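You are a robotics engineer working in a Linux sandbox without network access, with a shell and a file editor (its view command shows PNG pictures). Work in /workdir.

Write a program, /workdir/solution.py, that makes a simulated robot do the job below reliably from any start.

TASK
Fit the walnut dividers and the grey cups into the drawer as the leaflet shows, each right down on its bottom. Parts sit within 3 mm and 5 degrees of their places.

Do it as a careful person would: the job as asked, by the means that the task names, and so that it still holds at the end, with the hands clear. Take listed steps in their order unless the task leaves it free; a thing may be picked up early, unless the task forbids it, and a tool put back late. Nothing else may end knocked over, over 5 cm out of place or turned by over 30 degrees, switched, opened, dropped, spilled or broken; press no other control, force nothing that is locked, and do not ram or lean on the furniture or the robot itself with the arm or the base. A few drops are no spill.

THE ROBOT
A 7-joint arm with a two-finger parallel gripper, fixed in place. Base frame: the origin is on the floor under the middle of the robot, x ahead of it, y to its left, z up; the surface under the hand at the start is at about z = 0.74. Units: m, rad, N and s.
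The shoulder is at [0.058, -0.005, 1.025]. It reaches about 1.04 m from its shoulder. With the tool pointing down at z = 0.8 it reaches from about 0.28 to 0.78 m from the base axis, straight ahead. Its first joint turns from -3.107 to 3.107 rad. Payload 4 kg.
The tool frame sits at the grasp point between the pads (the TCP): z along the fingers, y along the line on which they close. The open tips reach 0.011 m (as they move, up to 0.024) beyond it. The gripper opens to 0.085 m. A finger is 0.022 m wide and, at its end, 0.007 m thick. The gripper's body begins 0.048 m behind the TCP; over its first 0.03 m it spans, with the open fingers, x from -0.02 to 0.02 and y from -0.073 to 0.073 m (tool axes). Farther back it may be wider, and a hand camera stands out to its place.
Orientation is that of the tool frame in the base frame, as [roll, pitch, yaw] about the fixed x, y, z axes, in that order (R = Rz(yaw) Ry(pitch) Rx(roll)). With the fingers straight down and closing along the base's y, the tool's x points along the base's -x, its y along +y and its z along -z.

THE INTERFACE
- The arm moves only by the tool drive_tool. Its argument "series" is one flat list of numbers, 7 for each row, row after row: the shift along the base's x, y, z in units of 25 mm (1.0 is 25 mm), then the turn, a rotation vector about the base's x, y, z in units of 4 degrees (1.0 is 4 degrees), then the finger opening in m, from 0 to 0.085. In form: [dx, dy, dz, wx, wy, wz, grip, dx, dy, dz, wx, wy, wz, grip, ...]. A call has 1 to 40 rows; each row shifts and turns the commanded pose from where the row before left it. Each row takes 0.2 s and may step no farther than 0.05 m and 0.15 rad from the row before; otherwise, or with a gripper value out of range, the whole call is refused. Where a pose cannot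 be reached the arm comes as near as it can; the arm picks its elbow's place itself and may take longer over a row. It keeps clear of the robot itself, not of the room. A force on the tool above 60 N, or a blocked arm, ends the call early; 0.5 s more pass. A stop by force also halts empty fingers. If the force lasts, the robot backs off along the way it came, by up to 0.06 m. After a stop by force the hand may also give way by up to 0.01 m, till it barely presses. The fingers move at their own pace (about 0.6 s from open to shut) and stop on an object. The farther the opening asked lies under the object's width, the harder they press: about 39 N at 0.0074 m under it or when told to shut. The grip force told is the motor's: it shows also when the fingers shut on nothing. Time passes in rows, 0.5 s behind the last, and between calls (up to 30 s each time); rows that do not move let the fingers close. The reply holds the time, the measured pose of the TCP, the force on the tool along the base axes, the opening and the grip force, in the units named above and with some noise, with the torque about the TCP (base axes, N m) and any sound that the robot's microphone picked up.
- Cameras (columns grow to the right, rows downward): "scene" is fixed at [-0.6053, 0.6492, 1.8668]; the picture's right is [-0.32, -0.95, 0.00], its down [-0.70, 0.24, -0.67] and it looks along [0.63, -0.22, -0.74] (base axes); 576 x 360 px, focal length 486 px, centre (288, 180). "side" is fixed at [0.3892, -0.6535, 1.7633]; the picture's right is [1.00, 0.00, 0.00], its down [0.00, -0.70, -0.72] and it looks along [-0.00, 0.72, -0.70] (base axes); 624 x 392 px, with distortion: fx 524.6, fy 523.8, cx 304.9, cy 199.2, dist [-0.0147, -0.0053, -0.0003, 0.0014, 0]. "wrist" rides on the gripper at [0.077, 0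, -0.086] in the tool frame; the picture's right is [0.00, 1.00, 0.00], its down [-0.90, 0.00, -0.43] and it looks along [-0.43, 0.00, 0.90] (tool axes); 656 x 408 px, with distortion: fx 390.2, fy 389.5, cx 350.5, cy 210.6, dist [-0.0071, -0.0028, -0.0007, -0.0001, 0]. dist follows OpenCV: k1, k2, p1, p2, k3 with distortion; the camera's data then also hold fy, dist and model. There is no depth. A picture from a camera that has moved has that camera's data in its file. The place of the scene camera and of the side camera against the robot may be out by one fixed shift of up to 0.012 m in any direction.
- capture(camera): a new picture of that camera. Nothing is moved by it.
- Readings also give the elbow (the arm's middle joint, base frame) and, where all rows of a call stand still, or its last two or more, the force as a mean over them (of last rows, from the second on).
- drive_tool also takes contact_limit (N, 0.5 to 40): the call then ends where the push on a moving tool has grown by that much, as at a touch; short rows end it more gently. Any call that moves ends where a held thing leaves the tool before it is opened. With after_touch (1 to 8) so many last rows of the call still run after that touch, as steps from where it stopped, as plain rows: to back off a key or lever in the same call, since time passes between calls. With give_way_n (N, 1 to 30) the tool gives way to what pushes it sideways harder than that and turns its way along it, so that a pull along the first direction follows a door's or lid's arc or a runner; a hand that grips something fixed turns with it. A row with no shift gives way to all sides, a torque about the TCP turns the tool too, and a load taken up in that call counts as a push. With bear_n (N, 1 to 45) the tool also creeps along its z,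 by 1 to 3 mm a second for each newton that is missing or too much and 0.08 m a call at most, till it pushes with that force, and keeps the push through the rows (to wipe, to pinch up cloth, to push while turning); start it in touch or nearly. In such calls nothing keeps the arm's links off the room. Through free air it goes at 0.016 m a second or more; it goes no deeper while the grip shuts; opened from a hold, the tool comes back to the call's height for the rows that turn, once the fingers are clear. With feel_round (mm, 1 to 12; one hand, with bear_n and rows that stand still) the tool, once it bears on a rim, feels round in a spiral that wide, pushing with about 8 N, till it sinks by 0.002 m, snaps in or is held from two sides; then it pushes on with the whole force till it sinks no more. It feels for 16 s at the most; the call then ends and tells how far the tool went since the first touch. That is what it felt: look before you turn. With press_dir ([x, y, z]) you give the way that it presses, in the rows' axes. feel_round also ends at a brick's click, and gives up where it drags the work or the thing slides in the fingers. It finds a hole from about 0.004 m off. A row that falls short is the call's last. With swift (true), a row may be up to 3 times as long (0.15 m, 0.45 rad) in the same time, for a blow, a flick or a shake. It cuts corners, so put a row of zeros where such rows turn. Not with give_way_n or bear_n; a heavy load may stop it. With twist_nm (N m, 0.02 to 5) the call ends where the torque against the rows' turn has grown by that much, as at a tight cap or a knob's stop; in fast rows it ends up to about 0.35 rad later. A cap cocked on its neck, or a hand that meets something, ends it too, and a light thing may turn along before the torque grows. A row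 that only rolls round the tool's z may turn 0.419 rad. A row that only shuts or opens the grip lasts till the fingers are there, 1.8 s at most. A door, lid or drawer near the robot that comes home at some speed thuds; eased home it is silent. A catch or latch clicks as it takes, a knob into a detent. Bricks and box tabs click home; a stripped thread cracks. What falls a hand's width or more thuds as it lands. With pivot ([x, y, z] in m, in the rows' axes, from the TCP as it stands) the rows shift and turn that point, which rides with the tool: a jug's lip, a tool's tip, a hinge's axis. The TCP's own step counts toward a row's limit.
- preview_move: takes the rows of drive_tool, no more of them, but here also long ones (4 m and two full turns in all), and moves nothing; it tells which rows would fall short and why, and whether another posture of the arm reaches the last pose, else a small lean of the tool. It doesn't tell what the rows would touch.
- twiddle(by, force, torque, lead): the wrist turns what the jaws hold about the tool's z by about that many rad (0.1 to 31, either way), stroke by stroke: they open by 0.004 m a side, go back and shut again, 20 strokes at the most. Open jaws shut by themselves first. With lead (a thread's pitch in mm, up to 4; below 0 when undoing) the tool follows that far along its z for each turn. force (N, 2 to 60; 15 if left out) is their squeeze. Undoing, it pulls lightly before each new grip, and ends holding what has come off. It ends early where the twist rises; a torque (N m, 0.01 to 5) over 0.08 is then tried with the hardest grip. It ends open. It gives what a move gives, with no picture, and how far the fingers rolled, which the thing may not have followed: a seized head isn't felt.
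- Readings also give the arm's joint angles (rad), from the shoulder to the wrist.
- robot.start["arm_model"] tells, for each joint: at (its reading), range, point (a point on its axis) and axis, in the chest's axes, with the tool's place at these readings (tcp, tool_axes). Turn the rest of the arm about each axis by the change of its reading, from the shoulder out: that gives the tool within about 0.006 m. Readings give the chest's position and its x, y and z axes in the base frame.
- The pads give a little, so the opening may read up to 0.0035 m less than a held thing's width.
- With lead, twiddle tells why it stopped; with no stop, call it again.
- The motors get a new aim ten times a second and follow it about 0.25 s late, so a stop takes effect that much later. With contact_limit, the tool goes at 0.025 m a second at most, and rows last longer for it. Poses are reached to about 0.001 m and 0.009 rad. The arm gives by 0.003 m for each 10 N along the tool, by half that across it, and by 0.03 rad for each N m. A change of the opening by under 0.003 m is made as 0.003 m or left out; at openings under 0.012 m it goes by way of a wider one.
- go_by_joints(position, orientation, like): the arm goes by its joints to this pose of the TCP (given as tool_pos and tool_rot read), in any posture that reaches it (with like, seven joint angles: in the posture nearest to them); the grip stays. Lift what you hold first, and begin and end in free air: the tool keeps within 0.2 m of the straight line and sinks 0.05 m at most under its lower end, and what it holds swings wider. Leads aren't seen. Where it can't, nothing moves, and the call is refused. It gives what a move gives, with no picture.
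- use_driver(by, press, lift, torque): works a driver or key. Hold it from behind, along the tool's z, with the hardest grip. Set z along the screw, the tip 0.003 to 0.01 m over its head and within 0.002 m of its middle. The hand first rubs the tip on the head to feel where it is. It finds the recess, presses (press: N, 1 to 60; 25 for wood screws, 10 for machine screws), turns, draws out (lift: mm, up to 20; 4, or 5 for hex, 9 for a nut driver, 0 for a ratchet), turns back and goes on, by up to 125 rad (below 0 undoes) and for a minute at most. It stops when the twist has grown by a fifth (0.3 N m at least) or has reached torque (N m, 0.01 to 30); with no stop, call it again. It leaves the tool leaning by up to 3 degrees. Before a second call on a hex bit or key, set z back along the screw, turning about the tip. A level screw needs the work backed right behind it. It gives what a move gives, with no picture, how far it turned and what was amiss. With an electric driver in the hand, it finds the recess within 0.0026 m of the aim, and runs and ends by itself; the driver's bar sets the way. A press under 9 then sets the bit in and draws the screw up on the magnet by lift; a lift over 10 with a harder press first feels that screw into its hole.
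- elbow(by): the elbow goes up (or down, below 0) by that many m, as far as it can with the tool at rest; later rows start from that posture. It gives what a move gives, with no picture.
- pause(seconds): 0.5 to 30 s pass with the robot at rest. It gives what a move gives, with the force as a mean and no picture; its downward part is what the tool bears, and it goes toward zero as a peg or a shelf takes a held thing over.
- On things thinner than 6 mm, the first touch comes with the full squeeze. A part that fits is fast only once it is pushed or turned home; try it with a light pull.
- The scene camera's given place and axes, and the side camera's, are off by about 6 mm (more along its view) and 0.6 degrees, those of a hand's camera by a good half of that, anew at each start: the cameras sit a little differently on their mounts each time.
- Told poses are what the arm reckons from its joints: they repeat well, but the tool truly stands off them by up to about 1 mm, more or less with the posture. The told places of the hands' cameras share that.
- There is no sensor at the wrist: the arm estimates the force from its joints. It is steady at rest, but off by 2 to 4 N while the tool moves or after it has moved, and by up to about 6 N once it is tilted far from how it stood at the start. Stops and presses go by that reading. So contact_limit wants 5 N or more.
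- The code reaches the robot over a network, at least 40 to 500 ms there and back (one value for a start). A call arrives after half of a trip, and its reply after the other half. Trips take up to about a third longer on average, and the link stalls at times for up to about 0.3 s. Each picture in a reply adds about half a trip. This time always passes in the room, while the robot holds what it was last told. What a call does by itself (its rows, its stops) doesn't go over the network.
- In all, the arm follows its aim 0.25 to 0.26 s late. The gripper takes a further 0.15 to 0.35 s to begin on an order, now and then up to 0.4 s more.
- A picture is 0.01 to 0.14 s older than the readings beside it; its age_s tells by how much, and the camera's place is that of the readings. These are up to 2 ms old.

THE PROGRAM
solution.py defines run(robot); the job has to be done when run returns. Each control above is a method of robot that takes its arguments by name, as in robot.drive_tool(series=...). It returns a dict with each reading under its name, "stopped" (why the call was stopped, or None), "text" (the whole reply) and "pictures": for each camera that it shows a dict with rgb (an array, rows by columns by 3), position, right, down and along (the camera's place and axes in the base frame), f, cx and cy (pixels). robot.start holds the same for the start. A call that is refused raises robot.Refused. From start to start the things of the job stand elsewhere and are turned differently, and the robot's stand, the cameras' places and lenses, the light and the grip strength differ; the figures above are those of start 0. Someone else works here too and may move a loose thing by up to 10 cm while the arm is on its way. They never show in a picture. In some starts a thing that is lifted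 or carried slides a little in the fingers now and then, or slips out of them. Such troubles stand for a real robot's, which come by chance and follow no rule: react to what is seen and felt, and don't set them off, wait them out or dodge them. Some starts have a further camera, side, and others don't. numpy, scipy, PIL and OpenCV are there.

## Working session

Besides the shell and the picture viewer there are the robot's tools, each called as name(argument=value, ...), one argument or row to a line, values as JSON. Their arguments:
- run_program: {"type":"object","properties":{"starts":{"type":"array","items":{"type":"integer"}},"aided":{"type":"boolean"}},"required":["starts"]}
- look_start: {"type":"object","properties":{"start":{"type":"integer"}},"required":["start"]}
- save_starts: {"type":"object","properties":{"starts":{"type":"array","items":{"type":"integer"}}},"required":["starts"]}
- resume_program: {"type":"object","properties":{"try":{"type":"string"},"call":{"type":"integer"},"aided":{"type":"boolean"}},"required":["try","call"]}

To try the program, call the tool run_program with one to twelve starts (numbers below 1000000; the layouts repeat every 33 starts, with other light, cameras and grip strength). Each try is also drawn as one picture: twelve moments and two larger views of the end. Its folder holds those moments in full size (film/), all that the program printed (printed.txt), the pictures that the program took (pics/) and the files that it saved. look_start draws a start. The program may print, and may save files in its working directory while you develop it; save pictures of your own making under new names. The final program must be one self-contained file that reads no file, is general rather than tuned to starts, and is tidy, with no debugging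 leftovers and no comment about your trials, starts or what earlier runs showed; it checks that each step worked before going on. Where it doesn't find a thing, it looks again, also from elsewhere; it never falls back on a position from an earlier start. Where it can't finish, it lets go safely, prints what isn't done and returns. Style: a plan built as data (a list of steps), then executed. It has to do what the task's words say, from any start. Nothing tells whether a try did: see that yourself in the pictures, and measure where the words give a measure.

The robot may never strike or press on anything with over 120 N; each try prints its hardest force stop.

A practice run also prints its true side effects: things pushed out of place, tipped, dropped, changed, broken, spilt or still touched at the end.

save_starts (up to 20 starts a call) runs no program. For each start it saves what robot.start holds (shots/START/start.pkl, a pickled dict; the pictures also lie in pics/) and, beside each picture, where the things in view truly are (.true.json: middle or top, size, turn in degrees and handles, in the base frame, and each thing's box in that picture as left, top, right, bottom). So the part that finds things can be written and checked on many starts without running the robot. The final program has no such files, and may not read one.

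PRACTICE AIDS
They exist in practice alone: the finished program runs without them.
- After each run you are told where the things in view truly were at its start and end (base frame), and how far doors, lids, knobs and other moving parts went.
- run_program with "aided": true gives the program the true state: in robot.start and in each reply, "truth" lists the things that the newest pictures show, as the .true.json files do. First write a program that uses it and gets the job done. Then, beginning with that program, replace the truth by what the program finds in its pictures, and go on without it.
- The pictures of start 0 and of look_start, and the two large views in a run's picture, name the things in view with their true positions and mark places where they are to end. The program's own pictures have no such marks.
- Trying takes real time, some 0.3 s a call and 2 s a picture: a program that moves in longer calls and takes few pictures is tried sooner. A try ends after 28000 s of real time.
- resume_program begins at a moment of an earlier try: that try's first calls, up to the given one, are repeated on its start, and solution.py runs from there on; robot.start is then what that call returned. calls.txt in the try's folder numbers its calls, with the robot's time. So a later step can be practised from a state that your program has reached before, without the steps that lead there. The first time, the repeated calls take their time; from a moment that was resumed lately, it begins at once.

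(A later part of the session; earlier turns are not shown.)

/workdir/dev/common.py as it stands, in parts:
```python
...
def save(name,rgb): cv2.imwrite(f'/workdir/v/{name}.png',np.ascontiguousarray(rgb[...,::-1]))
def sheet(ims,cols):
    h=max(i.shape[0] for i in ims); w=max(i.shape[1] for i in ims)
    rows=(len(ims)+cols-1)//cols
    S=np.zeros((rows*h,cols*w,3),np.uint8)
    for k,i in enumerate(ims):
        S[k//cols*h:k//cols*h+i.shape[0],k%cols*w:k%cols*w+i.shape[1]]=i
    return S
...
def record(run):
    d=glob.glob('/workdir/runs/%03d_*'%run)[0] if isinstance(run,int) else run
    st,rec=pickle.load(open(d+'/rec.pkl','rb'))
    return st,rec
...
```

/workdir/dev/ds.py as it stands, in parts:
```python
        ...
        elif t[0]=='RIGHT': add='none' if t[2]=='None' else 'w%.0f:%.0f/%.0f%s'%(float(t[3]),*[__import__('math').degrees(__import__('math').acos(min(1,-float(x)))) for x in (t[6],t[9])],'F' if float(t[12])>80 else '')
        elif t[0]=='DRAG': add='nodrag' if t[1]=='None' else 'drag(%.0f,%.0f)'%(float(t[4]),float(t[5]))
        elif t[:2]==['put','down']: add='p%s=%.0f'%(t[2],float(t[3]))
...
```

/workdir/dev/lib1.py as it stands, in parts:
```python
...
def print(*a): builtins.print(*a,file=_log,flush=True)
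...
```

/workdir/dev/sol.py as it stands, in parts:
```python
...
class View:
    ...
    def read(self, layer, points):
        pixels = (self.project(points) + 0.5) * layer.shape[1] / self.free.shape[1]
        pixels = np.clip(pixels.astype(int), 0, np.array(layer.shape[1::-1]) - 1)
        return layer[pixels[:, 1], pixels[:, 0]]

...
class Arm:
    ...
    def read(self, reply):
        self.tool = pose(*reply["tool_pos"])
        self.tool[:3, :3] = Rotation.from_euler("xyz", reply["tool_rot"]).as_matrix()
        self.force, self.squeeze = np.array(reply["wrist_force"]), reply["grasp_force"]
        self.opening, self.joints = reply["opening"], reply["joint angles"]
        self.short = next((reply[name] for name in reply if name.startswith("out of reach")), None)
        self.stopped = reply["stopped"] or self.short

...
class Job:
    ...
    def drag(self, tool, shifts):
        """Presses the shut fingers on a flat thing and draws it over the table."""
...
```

```bash
cd /workdir; sed -n 381,745p src/p4_job.py
```

```text
            elif swivel > 4 * DEG:
                break
            else:
                self.arm.line(raised(self.arm.aim, 4 * MM))
        raise Trouble(f"the {self.load.kind} does not go in")

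    def sink(self):
        """Down till the part meets the floor, or as far as the fingers may go."""
        lowest = FLOOR - self.load.slid + (self.load.grasp.spare or -3 * MM)
        rows = self.arm.rows_to(self.at(min(FLOOR + 16 * MM, self.height())), 4 * MM)
        rows += [self.at(height) for height in np.arange(lowest, min(FLOOR + 16 * MM, self.height()), 1.5 * MM)[::-1]]
        free = self.arm.drive(rows, contact_limit=GENTLE)
        note("  sink", self.shift / MM, free, self.offset() / U, self.arm.force)

    def run(self):
        self.approach()
        for ledge in self.ledges:
            self.clear(ledge)
        self.sink()


# ----------------------------------------------------------------------------------- the job

STRAIGHT_DOWN = 17 * DEG    # the tool's tilt at which the camera looks straight down
SURVEY = [(-0.28, -0.06), (-0.45, -0.06), (-0.45, 0.18), (-0.3, 0.18), (-0.08, 0.18), (0.16, 0.18),
          (0.38, 0.18), (0.42, -0.06), (0.26, -0.06)]
# Where along its half length a part is pressed till it is right down, and with how many N.
PRESSES = [(0, GENTLE), (0, 15), (0.5, 15), (-0.5, 15), (0, 15), (0.8, 20), (-0.8, 20), (0, 20)]


class Job:
    def __init__(self, robot):
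        self.robot, self.arm = robot, Arm(robot)
        self.drawer, self.filled, self.done = None, DRAWER, []
        self.parts, self.blocks = [], []                # what stands on the table
        self.stands, self.first_blocks = [], []         # where the cups and the blocks stood at first
        self.load = self.fallen = self.doubted = None
        self.surveys = 0

    def bodies(self, blocks=True):
        loose = self.parts + [self.fallen] * (self.fallen is not None)
        return [(self.filled, self.drawer), (TABLE, self.drawer)] + shapes(loose) + shapes(self.blocks * blocks, BLOCKS)

    def grasp_for_seating(self, step, parts, bodies):
        return choose_grasp((grasp for part in parts for grasp in seating_grasps(step, part, self.drawer)), bodies)

    def grasp_for_righting(self, step, part):
        """A grasp that brings the part to a place from which it can be seated, or at least onto the front."""
        bodies, thickness = self.bodies(), KINDS[part.kind].solid.size[1]
        places = self.stands if part.kind == "cup" else [
            block.pose @ slot for block in self.blocks for slot in BLOCKS[block.kind].slots
            if KINDS[block.kind].solid.size[1] == thickness]
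        places = [T for T in places if self.grasp_for_seating(step, [Part(part.kind, T)], apart_from(bodies, part))]
        grasp = choose_grasp(righting_grasps(part, places, self.drawer, bodies), bodies)
        note("RIGHT", len(places), grasp and (grasp.cost, width_of(grasp.part.kind, grasp.grip) / MM, (grasp.part.pose @ grasp.grip)[:3, 2], (grasp.goal @ grasp.grip)[:3, 2], carry(inv(self.drawer), grasp.goal[:3, 3]) / MM))
        return grasp

    def look_at(self, frame, x, y, distance, facing=90, tilt=STRAIGHT_DOWN):
        """A picture of the point x, y of a frame on the table."""
        like = pose(yaw=yaw_of(frame) + facing * DEG) @ pitched(-tilt) @ FINGERS_DOWN
        return self.arm.look_from(self.arm.viewpoint(carry(frame, [x, y, 0.05]), distance, like))

    def places_to_look(self):
        """Where the drawer was last, where the scene camera has it, and then all round the robot's front."""
        if self.drawer is not None:
            yield self.drawer
        spotted = spot_drawer([View(self.robot.capture(camera="scene")["pictures"]["scene"])])
        if spotted is not None:
            yield spotted
        for side in np.array([30, 0, 60, -30]) * DEG:
            yield pose(z=TABLE_Z, yaw=side) @ pose(0.5, yaw=-np.pi / 2)

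    def find_drawer(self):
        """Gets a good picture of the drawer from right above it."""
        for rough in self.places_to_look():
            for _ in range(3):
                view = self.look_at(rough, 0, 0, 0.42)
                spotted = spot_drawer([view])
                if spotted is None:
                    break
                found = max((fit([view], self.filled, spotted @ pose(yaw=turn), (15, 10, 5, 0.5, 0.5, 3),
                                 reaches=(12, 10, 8, 6, 4, 3, 2)) for turn in (0, np.pi)), key=lambda f: f.match)
                note("drawer", found.match, untwist(found.pose) / MM)
                above, rough = norm(difference(rough, found.pose)) < 0.1, levelled(found.pose, TABLE_Z)
                if above and found.match > 0.65:
                    self.drawer = rough
                    return view, found
        raise Trouble("the drawer is nowhere to be seen")

    def calibrate(self):
        """Finds the drawer, and learns from it how the camera sits on the hand."""
        for _ in range(3):
            views, fits = map(list, zip(self.find_drawer()))
            for x, y, facing in [(0.1, 0, 90), (0.1, 0, 180), (-0.1, 0, 90), (-0.1, 0, 0)]:
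                views.append(self.look_at(self.drawer, x, y, 0.24, facing, 0))
                fits.append(search(views[-1:], DRAWER, fits[0].pose, (8, 8, 5, 0.5, 0.5, 1), span=8 * MM))
            if min(found.match for found in fits) > 0.55:
                correction, self.drawer = calibrate(views, fits)
                self.arm.mount = self.arm.mount @ correction
                note("calib", [(round(float(f.match), 2), f.count) for f in fits], untwist(correction) / U, untwist(self.drawer) / MM)
                return
        raise Trouble("the drawer cannot be made out")

    def survey(self):
        """Looks for the parts that stand on the table, each time from other places."""
        shift = 0.06 * np.array([np.sin(2.4 * self.surveys), np.cos(2.4 * self.surveys)]) * (self.surveys > 0)
        self.surveys += 1
        views = [self.look_at(self.drawer, *(point + shift), 0.40) for point in SURVEY]
        self.parts = spot_parts(views, self.drawer)
        self.blocks = spot_blocks(views, self.drawer, self.parts)
        self.stands = self.stands or [part.pose for part in self.parts if part.kind == "cup"]
        self.first_blocks = self.first_blocks or self.blocks
        if self.doubted:
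            self.forget(self.doubted)
        self.doubted = None
        note("survey", len(self.parts), len(self.blocks), [(p.kind[:2], *(carry(inv(self.drawer), p.pose[:3, 3])[:2] / MM).round().astype(int).tolist()) for p in self.parts])
        return views

    def forget(self, part):
        self.parts = [p for p in self.parts if p.kind != part.kind or norm(difference(p.pose, part.pose)[:2]) > 0.015]

    def spot_fallen(self, views, kind, hint=None):
        self.fallen = None
        known = self.parts + [Part(step.kind, self.drawer @ seat_of(step)) for step in self.done]
        alike = shapes(part for part in known if (part.kind == "cup") == (kind == "cup")) + [(BOARD, self.drawer)]
        found = spot_fallen(views, self.drawer, kind, self.bodies(), alike, hint)
        self.fallen = found and Part(kind, found.pose)
        return found

    def take_stock(self, kind):
        """Looks where everything is now, and for a fallen part if one of this kind is missing."""
        self.arm.grip, self.fallen = WIDE_OPEN, None
        views = [self.find_drawer()[0]] + self.survey()
        if sum(one.kind == kind for one in self.parts + self.done) < sum(step.kind == kind for step in PLAN):
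            self.spot_fallen(views, kind)

    def refit(self, views, block):
        found = search(views, BLOCKS[block.kind].solid, block.pose, (5, 5, 0.3, 0.1, 0.1, 3), apart_from(self.bodies(), block, BLOCKS))
        note("  refit", found.match, found.count, untwist(inv(block.pose) @ found.pose)[[0, 1, 5]] / U[[0, 1, 5]])
        return block._replace(pose=found.pose) if found.match > 0.7 and found.count > 150 else block

    def locate_fallen(self):
        """Looks at the fallen part from three sides, and again if it was not where these looks were aimed."""
        kind, solid = self.fallen.kind, KINDS[self.fallen.kind].solid
        self.arm.grip = WIDE_OPEN
        for _ in range(3):
            middle, views = carry(self.fallen.pose, solid.middle), []
            for aside, ahead in np.array([(-20, 12), (20, 12), (0, -20)]) * DEG:
                like = self.drawer @ rolled(ahead) @ pitched(aside) @ pose(yaw=np.pi / 2) @ pitched(-STRAIGHT_DOWN)
                views.append(self.arm.look_from(self.arm.viewpoint(middle, 0.23 + solid.size[0] / 2, like @ FINGERS_DOWN, 4 * DEG)))
            found = self.spot_fallen(views, kind, self.fallen.pose)
            if not found:
                break
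            note("LOCATED", kind, found.match, true_part(found.pose, solid.middle))
            if found.match > KINDS[kind].match and norm(carry(found.pose, solid.middle) - middle) < 0.04:
                self.blocks = [self.refit(views, block) for block in self.blocks]
                return
        self.fallen = None
        raise Trouble(f"the fallen {kind} cannot be made out")

    def sight(self, grasp):
        """Looks at a standing part from close by. Gives the grasp on the part as it stands now."""
        arm, part, kind = self.arm, grasp.part, KINDS[grasp.part.kind]
        tool, half = part.pose @ grasp.grip, kind.solid.bounds[0, 1]
        end = carry(part.pose, [half * grasp.grip[0, 0], 0, kind.solid.bounds[2, 1]])
        arm.grip = WIDE_OPEN
        views = []
        if half > 0.05:
            aslant = part.pose @ rolled(-18 * DEG * np.sign(carry(inv(part.pose), SHOULDER)[1])) @ grasp.grip
            views.append(arm.look_from(arm.viewpoint(carry(part.pose, [0, 0, PLATE]), 0.15 + 1.4 * half, aslant, 0)))
        views.append(arm.look_from(arm.viewpoint(end, 0.14 + 0.7 * half, tool, 11 * DEG)))
        found = search(views, kind.solid, part.pose, (5, 5, 0.3, 0.1, 0.1, 4), apart_from(self.bodies(), part), 4 * MM)
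        note("PICK", part.kind, "tilt", np.degrees(np.arccos(np.clip(-tool[2, 2], -1, 1))), "roll", roll(tool) / DEG, "seen", found.match, found.count, untwist(inv(part.pose) @ found.pose) / U, true_part(found.pose))
        if found.match < kind.match:
            self.doubted = part
            raise Trouble(f"the {part.kind} does not stand as it seemed to")
        return grasp._replace(part=part._replace(pose=found.pose))

    def pick(self, grasp, height=0.0):
        """Comes to a part at this height, takes it and lifts it clear."""
        arm, part = self.arm, grasp.part
        tool = part.pose @ grasp.grip
        off = lambda shift: within_reach(pose(*shift) @ tool, carry(tool, [0, 0, 0.02]) + shift, 0.73)
        arm.grip, tight, _ = jaws(part, grasp.grip)
        arm.travel(off(-36 * MM * descent(tool[:3, 1])), height)
        if not arm.line(off(np.zeros(3)), 5 * MM, contact_limit=10) and norm(difference(tool, arm.tool)[:3]) > 2 * MM:
            raise Trouble(f"the fingers met something beside the {part.kind}")
        arm.set_grip(tight)
        if arm.squeeze < 10 and tight:
            arm.set_grip(tight - 3.5 * MM)
        note("shut", arm.opening / MM, difference(tool, arm.tool) / U, arm.force, arm.squeeze)
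        if abs(arm.opening - width_of(part.kind, grasp.grip)) > 3.5 * MM:
            raise Trouble(f"the fingers did not close on the {part.kind}")

        # The fingers square the part and bring it to their middle; the rest of their error stays.
        held = inv(grasp.grip @ twist(untwist(inv(tool) @ arm.tool) * (1, 0, 1, 0, 1, 0)))
        home = arm.tool @ held
        self.load = Load(grasp, held, levelled(home, home[2, 3]) if part.pose[2, 2] > 0.999 else home)
        self.forget(part)
        if not arm.drive([off(np.array([0, 0, rise * MM])) for rise in (2, 5, 10, 16, 24, 36, 50, 60)]):
            raise Trouble(f"the {part.kind} did not come up: {arm.stopped}")

    def holds(self):
        return self.load is not None and self.arm.opening > width_of(self.load.kind, self.load.grasp.grip) - 4 * MM

    def let_go(self):
        """Opens the fingers a little and draws them up."""
        self.arm.set_grip(min(self.arm.opening + 7 * MM, WIDE_OPEN))
        self.load = None
        self.arm.line(raised(self.arm.aim, 0.06))

    def put_down(self, goal):
        """Stands the part in hand in a slot or on the table, or lays it down."""
        arm, load, upright = self.arm, self.load, abs(goal[2, 2]) > 0.999

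        def over(height, across=0):
            place = raised(goal @ pose(y=across * MM), height)
            return within_reach(place @ inv(load.held), carry(place, load.solid.middle), 0.73)

        arm.set_elbow(goal)
        arm.travel(over(45 * MM), CARRY + load.half * abs((arm.tool @ load.held)[2, 0]))
        load.settle(arm.look())
        arm.anchor()
        for across in (0, 1, -1, 2, -2, 3, -3, 4, -4, 5, -5, 0) if upright and load.kind != "cup" else [0]:
            arm.glide(arm.rows_to(over(24 * MM, across), 0.01))
            arm.line(over(-7 * MM, across), 2 * MM, contact_limit=GENTLE)
            height = (arm.tool @ load.held - goal)[2, 3]
            note("put down", across, height / MM, load.slid / MM, arm.force)
            if height < 9 * MM:
                break
        if not upright:
            self.fallen = Part(load.kind, goal)
        else:
            self.parts.append(Part(load.kind, goal if goal[2, 2] > 0 else goal @ about(pose(*load.solid.middle), rolled(np.pi))))
        self.let_go()

    def drag(self, tool, shifts):
        """Presses the shut fingers on a flat thing and draws it over the table."""
        arm = self.arm
        arm.grip = 0.0
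        arm.travel(raised(tool, 35 * MM), CARRY)
        if not arm.line(raised(tool, -6 * MM), 3 * MM, contact_limit=GENTLE):
            for step in np.diff(shifts, axis=0):
                arm.drive([arm.aim] * 2 + arm.rows_to(pose(*step) @ arm.aim, 3 * MM), bear_n=10)
                arm.aim = raised(arm.aim, arm.tool[2, 3] - arm.aim[2, 3])
        arm.line(raised(arm.aim, 0.06), 0.01)

    def stand_up(self, step):
        """Makes a move toward standing the fallen part up. Tells whether there was a way."""
        self.locate_fallen()
        grasp = self.grasp_for_righting(step, self.fallen)
        if grasp:
            self.pick(grasp, CARRY)
            self.fallen = None
            self.put_down(grasp.goal)
            return True
        drag = step.kind != "cup" and choose_drag(self.fallen, self.bodies(blocks=False), shapes(self.blocks, BLOCKS))
        note("DRAG", drag and (carry(inv(self.drawer), drag[0][:3, 3]) / MM, (np.array(drag[1]) @ self.drawer[:3, :3])[1:, :2].ravel() / MM))
        if drag:
            self.drag(*drag)
            self.take_stock(step.kind)
        return bool(drag)

    def take(self, step):
        """Picks a part for the step. One that has fallen, or has no room for the hand, is first stood up elsewhere."""
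        for _ in range(5):
            if self.fallen and self.stand_up(step):
                continue
            among = [part for part in self.parts if part.kind == step.kind]
            grasp = self.grasp_for_seating(step, among, self.bodies())
            if grasp:
                return self.pick(self.sight(grasp))
            grasp = next(filter(None, (self.grasp_for_righting(step, part) for part in among)), None)
            if not grasp:
                break
            self.pick(self.sight(grasp))
            self.put_down(grasp.goal)
        raise Trouble(f"no {step.kind} can be taken")

    def press_home(self, step):
        """Presses on a part in its place. The height of the touch tells whether it is right down."""
        arm, (_, half), _, (_, top) = self.arm, *KINDS[step.kind].solid.bounds
        arm.grip, turn = 0.047 if step.kind == "cup" else 0.0, heading(arm.aim)
        for along, force in PRESSES:
            spot = carry(self.drawer @ seat_of(step), [along * half * (half > 0.05), 0, top])
            touch = pose(*spot, turn) @ FINGERS_DOWN @ pose(z=-tip_reach(arm.grip))
            clear = raised(touch, max(0.035, arm.aim[2, 3] - touch[2, 3]))
            arm.travel(clear)
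            rows = arm.rows_to(raised(touch, 4 * MM), 4 * MM) + [raised(touch, h * MM) for h in range(3, -6, -1)]
            met = not arm.drive(rows, contact_limit=force)
            height = arm.tool[2, 3] - touch[2, 3]
            note("  PRESS", along, met, height / MM, arm.force, true_part(self.drawer @ seat_of(step)))
            arm.line(clear, 0.015)
            if height < -3 * MM:
                break
            if not along and height < 2.8 * MM:
                return
        raise Trouble(f"the {step.kind} is not right down in its place")

    def put_back(self):
        self.arm.line(raised(self.arm.aim, np.clip(CARRY - self.arm.aim[2, 3], 0, 0.08)), 6 * MM)
        self.put_down(self.load.home)

    def recover(self, kind):
        """Puts back what is still in hand; otherwise looks where everything is now."""
        if self.holds():
            return self.put_back()
        self.let_go()
        self.take_stock(kind)

    def fit_part(self, step):
        for attempt in range(8):
            try:
                if attempt:
                    self.recover(step.kind)
                self.take(step)
                Insertion(self, step).run()
                self.let_go()
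                self.press_home(step)
            except (Trouble, self.robot.Refused) as trouble:
                note("TROUBLE", str(trouble)[:100])
                continue
            self.filled = self.filled.joined(KINDS[step.kind].solid, seat_of(step))
            self.done.append(step)
            return
        raise Trouble(f"the {step.kind} could not be fitted")

    def tidy(self):
        """Draws back the blocks that were shoved aside."""
        for block in self.blocks:
            shift = min((first.pose[:3, 3] - block.pose[:3, 3] for first in self.first_blocks), key=norm)
            if 0.03 < norm(shift) < 0.09:
                shifts = [0 * shift, shift]
                tool = fingertips_on(carry(block.pose, [0, 0, 22 * MM]), yaw_of(block.pose), shifts, self.bodies(blocks=False))
                note("TIDY", block.kind, shift / MM, tool is not None)
                if tool is not None:
                    self.drag(tool, shifts)

    def withdraw(self):
        """Stands what is still in hand back in its place, and lifts the hand clear."""
        with suppress(Trouble, self.robot.Refused):
            if self.holds():
                self.put_back()
        with suppress(Trouble, self.robot.Refused):
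            self.let_go()
            self.arm.travel(raised(self.arm.aim, max(0, 1.0 - self.arm.aim[2, 3])))


U = np.repeat([MM, DEG], 3)


def run(robot):
    job = Job(robot)
    try:
        job.calibrate()
        job.survey()
        for step in PLAN:
            mark(job)
            job.fit_part(step)
        job.tidy()
    except (Trouble, robot.Refused) as trouble:
        print(f"Stopped: {trouble}.")
    job.withdraw()
    for step in PLAN[len(job.done):]:
        print(f"Not done: the {step.kind} of panel {step.panel}, at x {step.x} mm, y {step.y} mm in the drawer.")
```

```bash
cd /workdir/dev; cat rec.py; cat xdrop.py; cat build.py; cat resume.py; cat t30.py; cat common.py; cat rs.sh
```

```text
# ---- development only
import pickle as _pk, os as _os, time as _time, traceback as _tb
np.set_printoptions(precision=2, suppress=True, linewidth=220)
_log = open("log.txt", "w"); _rec = []; _pics = [0]
def note(*a):
    print("#%d p%d" % (len(_rec), _pics[0]), *[round(float(x), 2) if isinstance(x, (float, np.floating)) else x for x in a], file=_log, flush=True)
class _Recorder:
    def __init__(s, r): s.r = r; s.start = r.start; s.Refused = r.Refused
    def __getattr__(s, n):
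        def call(**k):
            rep = getattr(s.r, n)(**k); keep = dict(rep)
            if rep.get("pictures"):
                _pics[0] += 1
                keep["pictures"] = {c: {**p, "rgb": cv2.imencode(".png", np.asarray(p["rgb"], np.uint8))[1]} for c, p in rep["pictures"].items()}
            _rec.append((n, k, keep))
            if rep.get("stopped") or "sound" in rep["text"] or "hear" in rep["text"]: note("  !!", n, (rep["stopped"] or "").split(";")[0][:90], [l for l in rep["text"].split("\n") if "sound" in l or "hear" in l])
            return rep
        return call
_run = run
def run(robot):
    t = _time.time()
    try: _run(_Recorder(robot))
    except BaseException as e: note("CRASH", repr(e), _tb.format_exc().split("\n")[-4:-2]); print(_tb.format_exc())
    finally:
        note("real", _time.time() - t, "cpu", _time.process_time())
        _pk.dump((robot.start, _rec), open("rec.pkl", "wb"))
_marks = []
def mark(job):
    st = {k: v for k, v in job.__dict__.items() if k not in ("robot", "arm", "filled", "parts", "blocks", "first_blocks", "done", "load", "fallen", "doubted")}
    st["parts"] = [tuple(p) for p in job.parts]; st["blocks"] = [tuple(p) for p in job.blocks]; st["first_blocks"] = [tuple(p) for p in job.first_blocks]; st["done"] = len(job.done); st["fallen"] = job.fallen and tuple(job.fallen)
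    _marks.append((_base[0] + len(_rec), st, {k: v for k, v in job.arm.__dict__.items() if k != "robot"}))
    _pk.dump(_marks, open("marks.pkl", "wb")); note("MARK", _base[1] + len(_marks) - 1, "call", _marks[-1][0], "t", _rec and [r[2]["t"] for r in _rec if "t" in r[2]][-1])
_base = [0, 0]

def true_part(T, m=(0, 0, 0.022)):
    tr = _rec[-1][2].get("truth")
    if not tr: return ""
    c = carry(T, m); t = min(tr, key=lambda t: norm(c - t["centre"]) + ("block" in t["name"] or "drawer" in t["name"]))
    return "TRUE %s d=%s tilt %s z %s" % (t["name"][:5], (carry(inv(T), t["centre"]) - m).round(4) * 1000, "%s/%.0f" % (t["tilt"], np.degrees(np.arccos(np.clip(T[2, 2], -1, 1)))), np.array(t["foot_top_z"]) * 1000 - 740)


# ---- practice: let parts fall, to have fallen parts to work on
class Dropper:
    def __init__(s, job): s.job, s.real, s.row, s.n = job, job.arm.robot, None, 0
    def __getattr__(s, n): return getattr(s.real, n)
    def drive_tool(s, series, **k):
        job = s.job
        if job.load is None or s.row is None or not job.load.grasp.goal[2, 2] > 0.99 or k: return s.real.drive_tool(series=series, **k)
        rows = np.array(series).reshape(-1, 7)
        if s.n >= 8: s.row = min(s.row, s.n + len(rows) - 3)
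        for i in range(len(rows)):
            s.n += 1
            if s.n >= s.row: rows[i, 6] = width_of(job.load.kind, job.load.grasp.grip) + 0.008
            if s.n >= s.row + 3: rows = rows[:i + 1]; break
        rep = s.real.drive_tool(series=rows.ravel().tolist(), **k)
        if s.n >= s.row:
            note("DROPPED", job.load.kind, s.row); s.row = None
            job.load = None; rep = {**rep, "stopped": "practice drop"}
        return rep

_stock = Job.take_stock
def _marked(job, kind): _stock(job, kind); mark(job)
Job.take_stock = _marked

def _run(robot):
    job = Job(robot); job.calibrate(); job.survey(); job.arm.robot = dropper = Dropper(job)
    rng = np.random.default_rng(int(robot.start["pictures"]["wrist"]["f"] * 1e3) % 9973)
    chosen = [rng.integers(0, 2), rng.integers(2, 4), rng.integers(4, 7), rng.integers(7, 10), rng.integers(10, 13)]
    for n, step in enumerate(PLAN):
        if n in chosen: dropper.row, dropper.n = int(rng.integers(9, 13)), 0
        mark(job)
        try: job.fit_part(step)
        except Trouble as t:
            note("GAVE UP", step.kind); job.withdraw(); job.fallen = None
            if n < 2: break
            job.done.append(step)
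    job.tidy(); job.withdraw()
import sys,glob
src=''.join(open(f).read() for f in sorted(glob.glob('/workdir/src/p[0-9]_*.py')))
open('/workdir/dev/sol.py','w').write(src)
if len(sys.argv)>1:
    extra=''.join(open('/workdir/dev/'+f).read() for f in sys.argv[1:] if f!='final')
    open('/workdir/solution.py','w').write(src+extra)
# usage: resume.py RUN INDEX extra.py... -> solution.py that restores the job at that mark and calls go(job)
import sys,glob,pickle,base64
d=glob.glob('/workdir/runs/%s*'%sys.argv[1])[0]; marks=pickle.load(open(d+'/marks.pkl','rb')); m=marks[int(sys.argv[2])]
src=''.join(open(f).read() for f in sorted(glob.glob('/workdir/src/p[0-9]_*.py')))+open('/workdir/dev/rec.py').read()
src+='''

def go(job):
    for step in PLAN[len(job.done):]:
        mark(job); job.fit_part(step)
    job.tidy(); job.withdraw()
'''+''.join(open('/workdir/dev/'+f).read() for f in sys.argv[3:])+'''

def _run(robot):
    import base64
    call, st, arm = _pk.loads(base64.b64decode(%r)); _base[:] = call, 0
    job = Job.__new__(Job); job.robot = robot; job.__dict__.update(st); job.parts = [Part(*p) for p in st["parts"]]
    job.blocks = [Part(*p) for p in st["blocks"]]; job.fallen = st["fallen"] and Part(*st["fallen"]); job.done = PLAN[:st["done"]]
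    job.first_blocks = [Part(*p) for p in st.get("first_blocks", st["blocks"])]
    job.arm = Arm.__new__(Arm); job.arm.__dict__.update(arm); job.arm.robot = robot
    job.filled = DRAWER; job.load = job.doubted = None
    for step in job.done: job.filled = job.filled.joined(KINDS[step.kind].solid, seat_of(step))
    go(job)
'''%(base64.b64encode(pickle.dumps(m)))
open('/workdir/solution.py','w').write(src); print('try',d.split('/')[-1],'call',m[0])
from common import *
import sol,sys,time
from sol import *
sol.note=lambda *a: print('   ',*a)
def restore(run,i):
    d=glob.glob('/workdir/runs/%s*'%run)[0]; call,st,arm=pickle.load(open(d+'/marks.pkl','rb'))[i]
    job=Job.__new__(Job); job.__dict__.update(st); job.parts=[Part(*p) for p in st['parts']]; job.blocks=[Part(*p) for p in st['blocks']]; job.fallen=st['fallen'] and Part(*st['fallen']); job.done=PLAN[:st['done']]; job.filled=DRAWER
    for s in job.done: job.filled=job.filled.joined(KINDS[s.kind].solid,seat_of(s))
    return job
if __name__=='__main__':
  for run in ('029_start33','029_start37'):
    job=restore(run,-1)
    for k in range(2):
        t=time.time(); drag=choose_drag(job.fallen,job.bodies(False),shapes(job.blocks,BLOCKS))
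        print(run,drag and (carry(inv(job.drawer),drag[0][:3,3])/MM,(np.array(drag[1])@job.drawer[:3,:3])[1:,:2].ravel()/MM),time.time()-t)
        job.parts=[p for p in job.parts if p.kind!='long divider']
import pickle, json, glob, numpy as np, cv2
def load(s): return pickle.load(open(f'/workdir/shots/{s}/start.pkl','rb'))
def truth(s):
    out=[]
    for f in sorted(glob.glob(f'/workdir/shots/{s}/pics/*.true.json')):
        for t in json.load(open(f))['things']:
            if not any(t['name']==o['name'] and t['centre']==o['centre'] for o in out): out.append(t)
    return out
def save(name,rgb): cv2.imwrite(f'/workdir/v/{name}.png',np.ascontiguousarray(rgb[...,::-1]))
def sheet(ims,cols):
    h=max(i.shape[0] for i in ims); w=max(i.shape[1] for i in ims)
    rows=(len(ims)+cols-1)//cols
    S=np.zeros((rows*h,cols*w,3),np.uint8)
    for k,i in enumerate(ims):
        S[k//cols*h:k//cols*h+i.shape[0],k%cols*w:k%cols*w+i.shape[1]]=i
    return S
np.set_printoptions(precision=2,suppress=True,linewidth=200)
def draw(view,items,k=1.5,mask=False):
    import sol
    im=np.clip(view.image,0,255).astype(np.uint8)
    if mask: im[view.free==0,1]=im[view.free==0,1]//2+100
    im=cv2.resize(im,None,fx=k,fy=k,interpolation=cv2.INTER_CUBIC)
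    for i,(so,T) in enumerate(items):
        for u in sol.outline(view,so,T,items[:i]+items[i+1:])[1]: cv2.circle(im,tuple(np.round(((u+.5)*k-.5)*16).astype(int)),10,(0,0,255),-1,cv2.LINE_AA,4)
    return im
def record(run):
    d=glob.glob('/workdir/runs/%03d_*'%run)[0] if isinstance(run,int) else run
    st,rec=pickle.load(open(d+'/rec.pkl','rb'))
    return st,rec
def views(run,mount,only=None):
    import sol
    from scipy.spatial.transform import Rotation
    st,rec=record(run); last=st; out=[]
    for i,(n,k,rep) in enumerate(rec):
        if 'tool_pos' in rep: last=rep
        if rep.get('pictures'):
            if only is not None and len(out)+1 not in only: out.append(None); continue
            c,p=list(rep['pictures'].items())[0]; p={**p,'rgb':cv2.imdecode(p['rgb'],1)}
            T=sol.pose(*last['tool_pos']); T[:3,:3]=Rotation.from_euler('xyz',last['tool_rot']).as_matrix()
            v=sol.View(p,T,mount,last['opening']) if c=='wrist' else sol.View(p); v.rgb=p['rgb']; v.call=i+1; v.truth=rep.get('truth'); out.append(v)
    return out
def setup(d):
    """calibrated mount and drawer pose of a recorded run, from its log"""
    import sol,re
    from scipy.spatial.transform import Rotation
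    st,rec=record(d); T=sol.pose(*st['tool_pos']); T[:3,:3]=Rotation.from_euler('xyz',st['tool_rot']).as_matrix()
    l=[l for l in open(d+'/log.txt') if ' calib ' in l][0]; a,b=[np.array(x.split(),float) for x in re.findall(r'\[([-\d. ]+)\]',l)[-2:]]
    return np.linalg.inv(T)@sol.camera_pose(st['pictures']['wrist'])@sol.twist(a*sol.U),sol.twist(b*1e-3)
def marks_in(d,word): return [int(l.split()[1][1:]) for l in open(d+'/log.txt') if l.split()[2:3]==[word]]
#!/bin/bash
for d in /workdir/runs/$1*; do echo "== $(basename $d)"; grep -e DROPPED -e RESULT -e TROUBLE -e CRASH -e 'put down' -e '!!' -e LOCATED -e RIGHT -e DRAG -e TIDY ${3:+-e $3} $d/log.txt | grep -v 'as much as was asked \[\]' | sed 's/np.float64//g; s/array//g; s/  */ /g; s/\[ /[/g; s/ \]/]/g; s/\(\.[0-9][0-9]\)[0-9]*/\1/g; s/ divider//' | cut -c1-${2:-150}; done
```

```bash
cd /workdir/dev; python3 - <<'E'
import re
s=open('ds.py').read()
s=s.replace("add='nodrag' if t[1]=='None' else 'drag(%.0f,%.0f)'%(float(t[4]),float(t[5]))","add='nodrag' if t[1] in('None','False') else 'drag(%s)'%','.join(x.split('.')[0] for x in t[4:])")
open('ds.py','w').write(s)
E
python3 ds.py 032 700; ls ../runs | tail -12
```

```text
== 032_start34
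    #48 m0 drop long [#96 the long divider does not stand as it seemed to] L0.96(-10,134,21 e1 0/0) w9:0/0 p0=-0
    #204 m5 drop crossbar L0.96(-162,156,48 e0 82/81) w44:14/16F p0=-0 L0.89(211,41,95 e0 90/90) w6:68/0 p0=-1
    #299 m7 drop short [#345 the short divider does not stand as it seemed to] L0.95(334,-94,29 e1 5/175) w65:0/0 p0=-0
    #473 m14 drop short [#497 no short divider can be taken] [#521 no short divider can be taken] [#559 the short divider does not go in] p0=-7 [#572 the short divider does not stand as it seemed to] [#598 no short divider can be taken] L0.7(-73,295,50 e210 0/168) w64:14/16 [#634 the fingers did not close on the short divider] [#658 no short divider can be taken] GAVE UP short divider
    #708 m23 drop cup L0.7(-341,221,27 e1 90/90) none nodrag [#740 no cup can be taken] L0.71(-342,221,26 e2 90/90) w57:45/46 [#785 the arm was stopped on its way: row 1 row 1: joint 4 at its ] p0=0 L0.72(-342,220,26 e2 90/90) w57:45/46 [#814 the arm was stopped on its way: row 1 row 1: joint 4 at its ] p0=-0 L0.77(-343,220,25 e3 90/179) none nodrag [#832 no cup can be taken] L0.7(-342,220,26 e2 90/178) none nodrag [#864 no cup can be taken] L0.7(-342,221,27 e2 90/90) none nodrag [#896 no cup can be taken] L0.73(-342,221,26 e2 90/89) none nodrag [#928 no cup can be taken] GAVE UP cup
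== 032_start35
    #46 m0 drop long L0.81(-47,134,6 e2 90/89) none drag(-123,51,-99,41) L0.84(-146,175,3 e1 90/87) w44:0/0F p0=-0 L0.92(212,41,96 e1 90/90) w9:68/0 p0=0
    #236 m5 drop crossbar L0.86(-231,26,3 e1 90/91) none drag(0,109) L0.79(-231,135,3 e1 90/90) w44:0/0F p0=-0 L0.82(211,40,95 e1 90/92) w6:70/0 p0=0
    #367 m8 drop short [#509 the short divider does not go in] p0=5
    #544 m14 drop short L0.97(262,300,3 e0 90/90) w64:45/46 p0=14 p1=0
    #660 m18 drop cup
== 032_start38
    #49 m0 drop long [#77 the long divider does not stand as it seemed to] L0.93(73,159,44 e0 0/0) w9:0/0
    #113 m2 SLIP [#145 the long divider does not stand as it seemed to] L0.93(73,159,44 e0 0/0) none drag(12,-1) [#207 the long divider does not stand as it seemed to] L0.93(85,161,43 e1 0/0) none drag(12,-1) [#269 the long divider does not stand as it seemed to] L0.91(95,162,43 e1 0/0) none drag(12,-1) [#337 the long divider does not stand as it seemed to] L0.91(104,163,44 e0 0/0) none drag(12,-1) [#399 the long divider does not stand as it seemed to] GAVE UP long divider
== 032_start39
    #46 m0 drop long [#78 the long divider does not stand as it seemed to] L0.87(111,170,45 e1 0/0) w9:0/0 p0=1
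    #206 m5 drop crossbar L0.92(-228,9,16 e1 44/44) none nodrag [#240 no crossbar can be taken] L0.9(-228,9,17 e1 44/44) none nodrag [#276 no crossbar can be taken] L0.85(-228,9,17 e0 44/44) none nodrag [#312 no crossbar can be taken] L0.9(-228,9,16 e1 44/44) none nodrag [#346 no crossbar can be taken] L0.9(-227,9,17 e1 44/44) none nodrag [#382 no crossbar can be taken] L0.89(-228,9,17 e1 44/44) none nodrag [#416 no crossbar can be taken] L0.9(-228,10,16 e1 44/44) none nodrag [#452 no crossbar can be taken] GAVE UP crossbar
    #462 m13 drop short
    #589 m19 drop short L0.84(287,33,2 e1 90/92) w64:0/0F p0=-0 L0.84(211,40,94 e1 90/90) w64:45/46 p0=15 p1=1
    #724 m23 drop cup L0.77(-485,189,26 e2 90/90) none nodrag [#758 no cup can be taken] L0.73(-485,189,26 e2 90/90) none nodrag [#792 no cup can be taken] L0.83(-485,189,26 e2 90/90) none nodrag [#826 no cup can be taken] L0.75(-486,189,26 e2 90/89) none nodrag [#860 no cup can be taken] L0.76(-485,188,26 e2 90/90) none nodrag [#892 no cup can be taken] L0.79(-485,189,25 e3 90/90) none nodrag [#927 no cup can be taken] L0.77(-486,188,26 e2 90/90) none nodrag [#961 no cup can be taken] GAVE UP cup
== 032_start41
    #48 m0 drop long L0.61(16,125,23 e12 33/110) L0.55(15,125,26 e10 33/115) L0.61(15,125,22 e13 33/108) [#96 the fallen long divider cannot be made out] L0.62(15,124,20 e14 33/92) L0.63(16,125,23 e12 33/109) none nodrag L0.64(14,125,23 e12 33/111) none nodrag [#162 no long divider can be taken] L0.86(15,132,34 e0 33/32) none drag(-2,69,-1,43) L0.85(16,144,5 e1 90/92) none drag(-2,53,-1,27) L0.87(15,172,5 e1 90/92) none drag(11,5) L0.87(26,179,5 e1 90/92) none drag(-11,-5) L0.87(18,177,4 e1 90/92) w44:11/11F [#332 the fingers met something beside the long divider] L0.87(18,178,4 e0 90/93) w44:11/11F p0=-0 L0.91(211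,40,96 e1 90/92) w9:70/0 p0=3
    #460 m11 drop crossbar L0.87(-158,145,51 e1 91/91) w44:14/14F p0=-0 L0.81(211,40,95 e0 90/92) w6:70/0 p0=4
    #555 m13 drop short
    #682 m19 drop short w64:14/14 [#712 the fingers did not close on the short divider] L0.98(359,262,22 e-1 ) w6:24/24 p0=6
    #822 m24 drop cup L0.74(-552,242,27 e1 90/90) w57:45/45 p0=0 [#869 the cup does not stand as it seemed to] L0.73(-404,-64,27 e2 180/94) w57:50/44 p0=1 TIDY long divider -64.16 -3.53 -0.03 True
== 032_start42
    #48 m0 drop long L0.85(-17,133,4 e1 90/88) none nodrag L0.87(-17,133,4 e1 90/89) none nodrag [#110 no long divider can be taken] L0.88(-18,133,4 e1 90/89) none nodrag [#142 no long divider can be taken] L0.87(-17,133,4 e1 90/89) none nodrag [#174 no long divider can be taken] L0.9(-17,133,5 e1 90/89) none nodrag [#206 no long divider can be taken] L0.86(-18,133,4 e0 90/90) none nodrag [#238 no long divider can be taken] L0.87(-17,132,4 e1 90/90) none nodrag [#270 no long divider can be taken] L0.86(-17,133,4 e1 90/89) none nodrag [#302 no long divider can be taken] L0.89(-17,133,5 e1 90/90) none drag(20,48) L0.9(-2,180,5 e1 90/90) none drag(23,18,3,2) L0.85(7,189,5 e1 90/90) none drag(-14,-
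028_start3
028_start7
029_start33
029_start37
030_start37
031_start37
032_start34
032_start35
032_start38
032_start39
032_start41
032_start42
```

```bash
cd /workdir/dev; cut -c1-230 ../runs/032_start38/log.txt | sed 's/np.float64//g; s/array//g; s/  */ /g' | sed -n 4,42p; ls ../runs/032_start38 ../runs/032_start38/film; df -h /workdir | tail -1
```

```text
#40 p15 MARK 0 call 40 t 98.4
#44 p17 PICK long divider tilt 0.06 roll -87.33 seen 0.79 420 [-0.97 0.17 -0.3 -0.01 0.11 0.11] TRUE long d=[ 0.9 -0.1 0.3] tilt 0/0 z [ 8. 52.]
#47 p17 shut 8.7 [ 0.28 0.73 -0.12 0.02 0.19 0. ] [ 0.2 -1. -0.1] 22.0
#49 p17 !! drive_tool ['heard: thud']
#49 p17 DROPPED long divider 11
#49 p17 TROUBLE the arm was stopped on its way: practice drop
#53 p18 drawer 0.87 [ 367.32 -290.14 740.21 -3.37 -0.2 -2354.38]
#73 p27 survey 13 3 [('cu', -306, -122), ('cu', -389, 188), ('cu', -406, -52), ('lo', 86, 212), ('lo', 71, 160), ('sh', 428, 107), ('sh', 383, 108), ('cr', -307, 60), ('cr', -265, 54), ('sh', 337, 109), ('sh', 319, -95), ('sh', 35
#73 p27 MARK 1 call 73 t 162.2
#77 p29 PICK long divider tilt 0.36 roll -88.24 seen 0.51 450 [ 1.63 -1.32 0.16 0.02 -0.05 0.04] TRUE long d=[-0.2 0.4 12.8] tilt 0/0 z [22. 66.]
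#77 p29 TROUBLE the long divider does not stand as it seemed to
#81 p30 drawer 0.86 [ 367.85 -290.09 740.09 -2.32 -1.3 -2353.23]
#101 p39 survey 11 4 [('cu', -405, -51), ('cu', -388, 189), ('cu', -307, -122), ('lo', 86, 212), ('sh', 384, 107), ('sh', 338, 109), ('cr', -306, 60), ('sh', 279, -116), ('sh', 360, -75), ('sh', 320, -96), ('cr', -264, 53)]
#101 p39 fallen long divider 0.89 626 [65.96] [ 73.31 159.07 44.33 -0.71 0.17 -4.13]
#101 p39 MARK 2 call 101 t 214.6
#109 p42 fallen long divider 0.93 885 [94.44] [ 73.38 158.9 44.36 -0.24 -0.03 -4.08]
#109 p42 LOCATED long divider 0.93 TRUE long d=[-0.3 0. -0.4] tilt 0/0 z [22. 66.]
#109 p42 refit 0.87 385 [-0.03 1.04 0.09]
#109 p42 refit 0.97 23 [-1.86 -0.08 -1.26]
#109 p42 refit 0.84 254 [ 0.01 -0.28 -0.09]
#109 p42 refit 0.82 80 [-0.25 -1.02 0.51]
#109 p42 RIGHT 2 ((0.2582229682593657), (9.000000000000059), ([-0., 0., -1.]), ([ 0., -0., -1.]), ([ 83.95, 171.85, 7.98]))
#112 p42 shut 8.7 [ 0.04 -0.57 0.07 0. -0.22 -0.09] [-1.8 0.7 0.5] 21.7
#113 p42 !! drive_tool stopped in row 8: the held thing left the tool []
#113 p42 TROUBLE the long divider did not come up: stopped in row 8: the held thing left the tool; the commanded pose
#119 p43 drawer 0.84 [ 367.39 -290.25 740.37 -3.14 0.42 -2354.09]
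#141 p52 survey 13 4 [('cu', -385, 188), ('cu', -404, -52), ('cu', -307, -122), ('lo', 86, 212), ('lo', 74, 158), ('sh', 359, -75), ('sh', 319, -95), ('cr', -307, 60), ('cr', -265, 53), ('sh', 279, -116), ('sh', 428, 107), ('sh', 
#141 p52 MARK 3 call 141 t 301.8
#145 p54 PICK long divider tilt 0.12 roll -88.49 seen 0.44 430 [-1.32 3.94 0.26 0.01 -0.04 -0.5 ] TRUE long d=[-0.3 -2.5 12.2] tilt 0/0 z [22. 66.]
#145 p54 TROUBLE the long divider does not stand as it seemed to
#149 p55 drawer 0.86 [ 367.52 -290.37 740.28 -4.17 -2.43 -2352.75]
#169 p64 survey 12 3 [('cu', -306, -121), ('cu', -387, 189), ('cu', -406, -51), ('lo', 87, 212), ('sh', 429, 106), ('cr', -265, 54), ('cr', -306, 60), ('sh', 382, 107), ('sh', 338, 108), ('sh', 360, -76), ('sh', 319, -96), ('sh', 
#169 p64 fallen long divider 0.92 719 [106.3] [ 73.07 159.53 44.06 -179.7 7.28 0.01]
#169 p64 MARK 4 call 169 t 353.7
#177 p67 fallen long divider 0.93 877 [106.3] [ 72.76 159.28 43.76 -0.18 0.13 -4.61]
#177 p67 LOCATED long divider 0.93 TRUE long d=[ 0. -0.4 0.2] tilt 0/0 z [22. 66.]
#177 p67 refit 0.89 214 [ 0.2 -0.05 -0.06]
#177 p67 refit 0.89 26 [-1.01 -0.23 -0.72]
#177 p67 refit 0.84 93 [-0.47 -0.27 0.5 ]
../runs/032_start38:
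calls.txt
film
film.png
log.txt
marks.pkl
pics
printed.txt
rec.pkl
solution.py

../runs/032_start38/film:
00_0s.png
01_38s.png
02_66s.png
03_110s.png
04_140s.png
05_183s.png
06_251s.png
07_315s.png
08_394s.png
09_550s.png
10_698s.png
11_843s.png
/dev/vda        252G  4.0G   78G   5% /
```

```bash
cd /workdir/dev; for r in 39 42 34; do grep -n -e LOCATED ../runs/032_start$r/log.txt | cut -c1-60 | head -12 | tr '\n' ';'; echo; done; python3 - <<'E'
from common import *
import glob
def pic(run,n): 
    fs=sorted(glob.glob(f'/workdir/runs/{run}/pics/*.png')); return fs
for r in ('032_start39','032_start42','032_start34'): print(len(pic(r,0)),pic(r,0)[:3])
E
```

```text
20:#114 p42 LOCATED long divider 0.87 TRUE long  d=[ 0.5  0.;87:#240 p71 LOCATED crossbar 0.92 TRUE notch d=[-0.4 -0.3  0;100:#276 p84 LOCATED crossbar 0.9 TRUE notch d=[0.6 0.1 0.5];113:#312 p97 LOCATED crossbar 0.85 TRUE notch d=[ 0.3 -0.2  ;126:#346 p110 LOCATED crossbar 0.9 TRUE notch d=[0.3 0.3 0.9;139:#382 p123 LOCATED crossbar 0.9 TRUE notch d=[-0.7 -0.1  ;152:#416 p136 LOCATED crossbar 0.89 TRUE notch d=[0.6 0.1 0.;165:#452 p149 LOCATED crossbar 0.9 TRUE notch d=[-0.7 -0.3  ;264:#621 p192 LOCATED short divider 0.84 TRUE short d=[ 0.8 ;275:#642 p196 LOCATED short divider 0.84 TRUE short d=[-0.  ;343:#758 p223 LOCATED cup 0.77 TRUE squar d=[-0.1 -2.2 -0. ];356:#792 p236 LOCATED cup 0.73 TRUE squar d=[ 1.9 -0.2  0.1];
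15:#82 p30 LOCATED long divider 0.85 TRUE long  d=[-0.6 -0.5;38:#110 p37 LOCATED long divider 0.87 TRUE long  d=[-0.   0.;51:#142 p50 LOCATED long divider 0.88 TRUE long  d=[ 0.1  0.;63:#174 p63 LOCATED long divider 0.87 TRUE long  d=[ 0.2 -0.;76:#206 p76 LOCATED long divider 0.9 TRUE long  d=[-0.3 -0.5;89:#238 p89 LOCATED long divider 0.86 TRUE long  d=[-0.   0.;102:#270 p102 LOCATED long divider 0.87 TRUE long  d=[-0.1 -;115:#302 p115 LOCATED long divider 0.86 TRUE long  d=[-0.2  ;128:#334 p128 LOCATED long divider 0.89 TRUE long  d=[-0.4 -;141:#370 p141 LOCATED long divider 0.9 TRUE long  d=[ 0.3 -0;154:#405 p154 LOCATED long divider 0.85 TRUE long  d=[-0.6 -;167:#439 p167 LOCATED long divider 0.84 TRUE long  d=[0.4 1.;
33:#132 p46 LOCATED long divider 0.96 TRUE long  d=[-0.  -0.;78:#236 p71 LOCATED crossbar 0.96 TRUE notch d=[0.3 0.3 0.1];89:#257 p75 LOCATED crossbar 0.89 TRUE notch d=[ 0.4  0.4 -0;140:#377 p109 LOCATED short divider 0.95 TRUE short d=[-0.2 ;252:#630 p185 LOCATED short divider 0.7 TRUE short d=[ -82.3;306:#740 p217 LOCATED cup 0.7 TRUE squar d=[-1.4 -0.9  0. ] ;319:#772 p230 LOCATED cup 0.71 TRUE squar d=[ 1.9 -0.8  0.1];331:#801 p234 LOCATED cup 0.72 TRUE squar d=[ 1.8 -0.4 -0.1];343:#832 p238 LOCATED cup 0.77 TRUE squar d=[ 0.  -0.6 -2.6];356:#864 p251 LOCATED cup 0.7 TRUE squar d=[ 1.2  0.  -1.6] ;369:#896 p264 LOCATED cup 0.7 TRUE squar d=[-1.5  0.2 -0.8] ;382:#928 p277 LOCATED cup 0.73 TRUE squar d=[-0.1 -1.7 -0.9];
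304 ['/workdir/runs/032_start39/pics/000_scene.png', '/workdir/runs/032_start39/pics/000_side.png', '/workdir/runs/032_start39/pics/000_wrist.png']
181 ['/workdir/runs/032_start42/pics/000_scene.png', '/workdir/runs/032_start42/pics/000_side.png', '/workdir/runs/032_start42/pics/000_wrist.png']
280 ['/workdir/runs/032_start34/pics/000_scene.png', '/workdir/runs/032_start34/pics/000_side.png', '/workdir/runs/032_start34/pics/000_wrist.png']
```

```bash
cd /workdir/dev; cat > pv.py <<'E'
# usage: pv.py NAME COLS run:picnumber ...   (numbers as pN in the log)
from common import *
import sys
ims=[];cache={}
for a in sys.argv[3:]:
    r,n=a.split(':'); d=glob.glob('/workdir/runs/%s*'%r)[0]
    if d not in cache: cache={d:[list(x[2]['pictures'].values())[0]['rgb'] for x in record(d)[1] if x[2].get('pictures')]}
    im=cv2.imdecode(cache[d][int(n)-1],1); ims.append(cv2.putText(im.copy(),a,(5,15),0,0.5,(255,0,0),1))
save(sys.argv[1],sheet(ims,int(sys.argv[2])))
E
python3 pv.py a1 2 032_start39:69 032_start39:70 032_start42:28 032_start42:29; ls ../runs/032_start34/film
```

```text
00_0s.png
01_46s.png
02_88s.png
03_151s.png
04_271s.png
05_433s.png
06_610s.png
07_840s.png
08_1041s.png
09_1291s.png
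10_1508s.png
11_1785s.png
```

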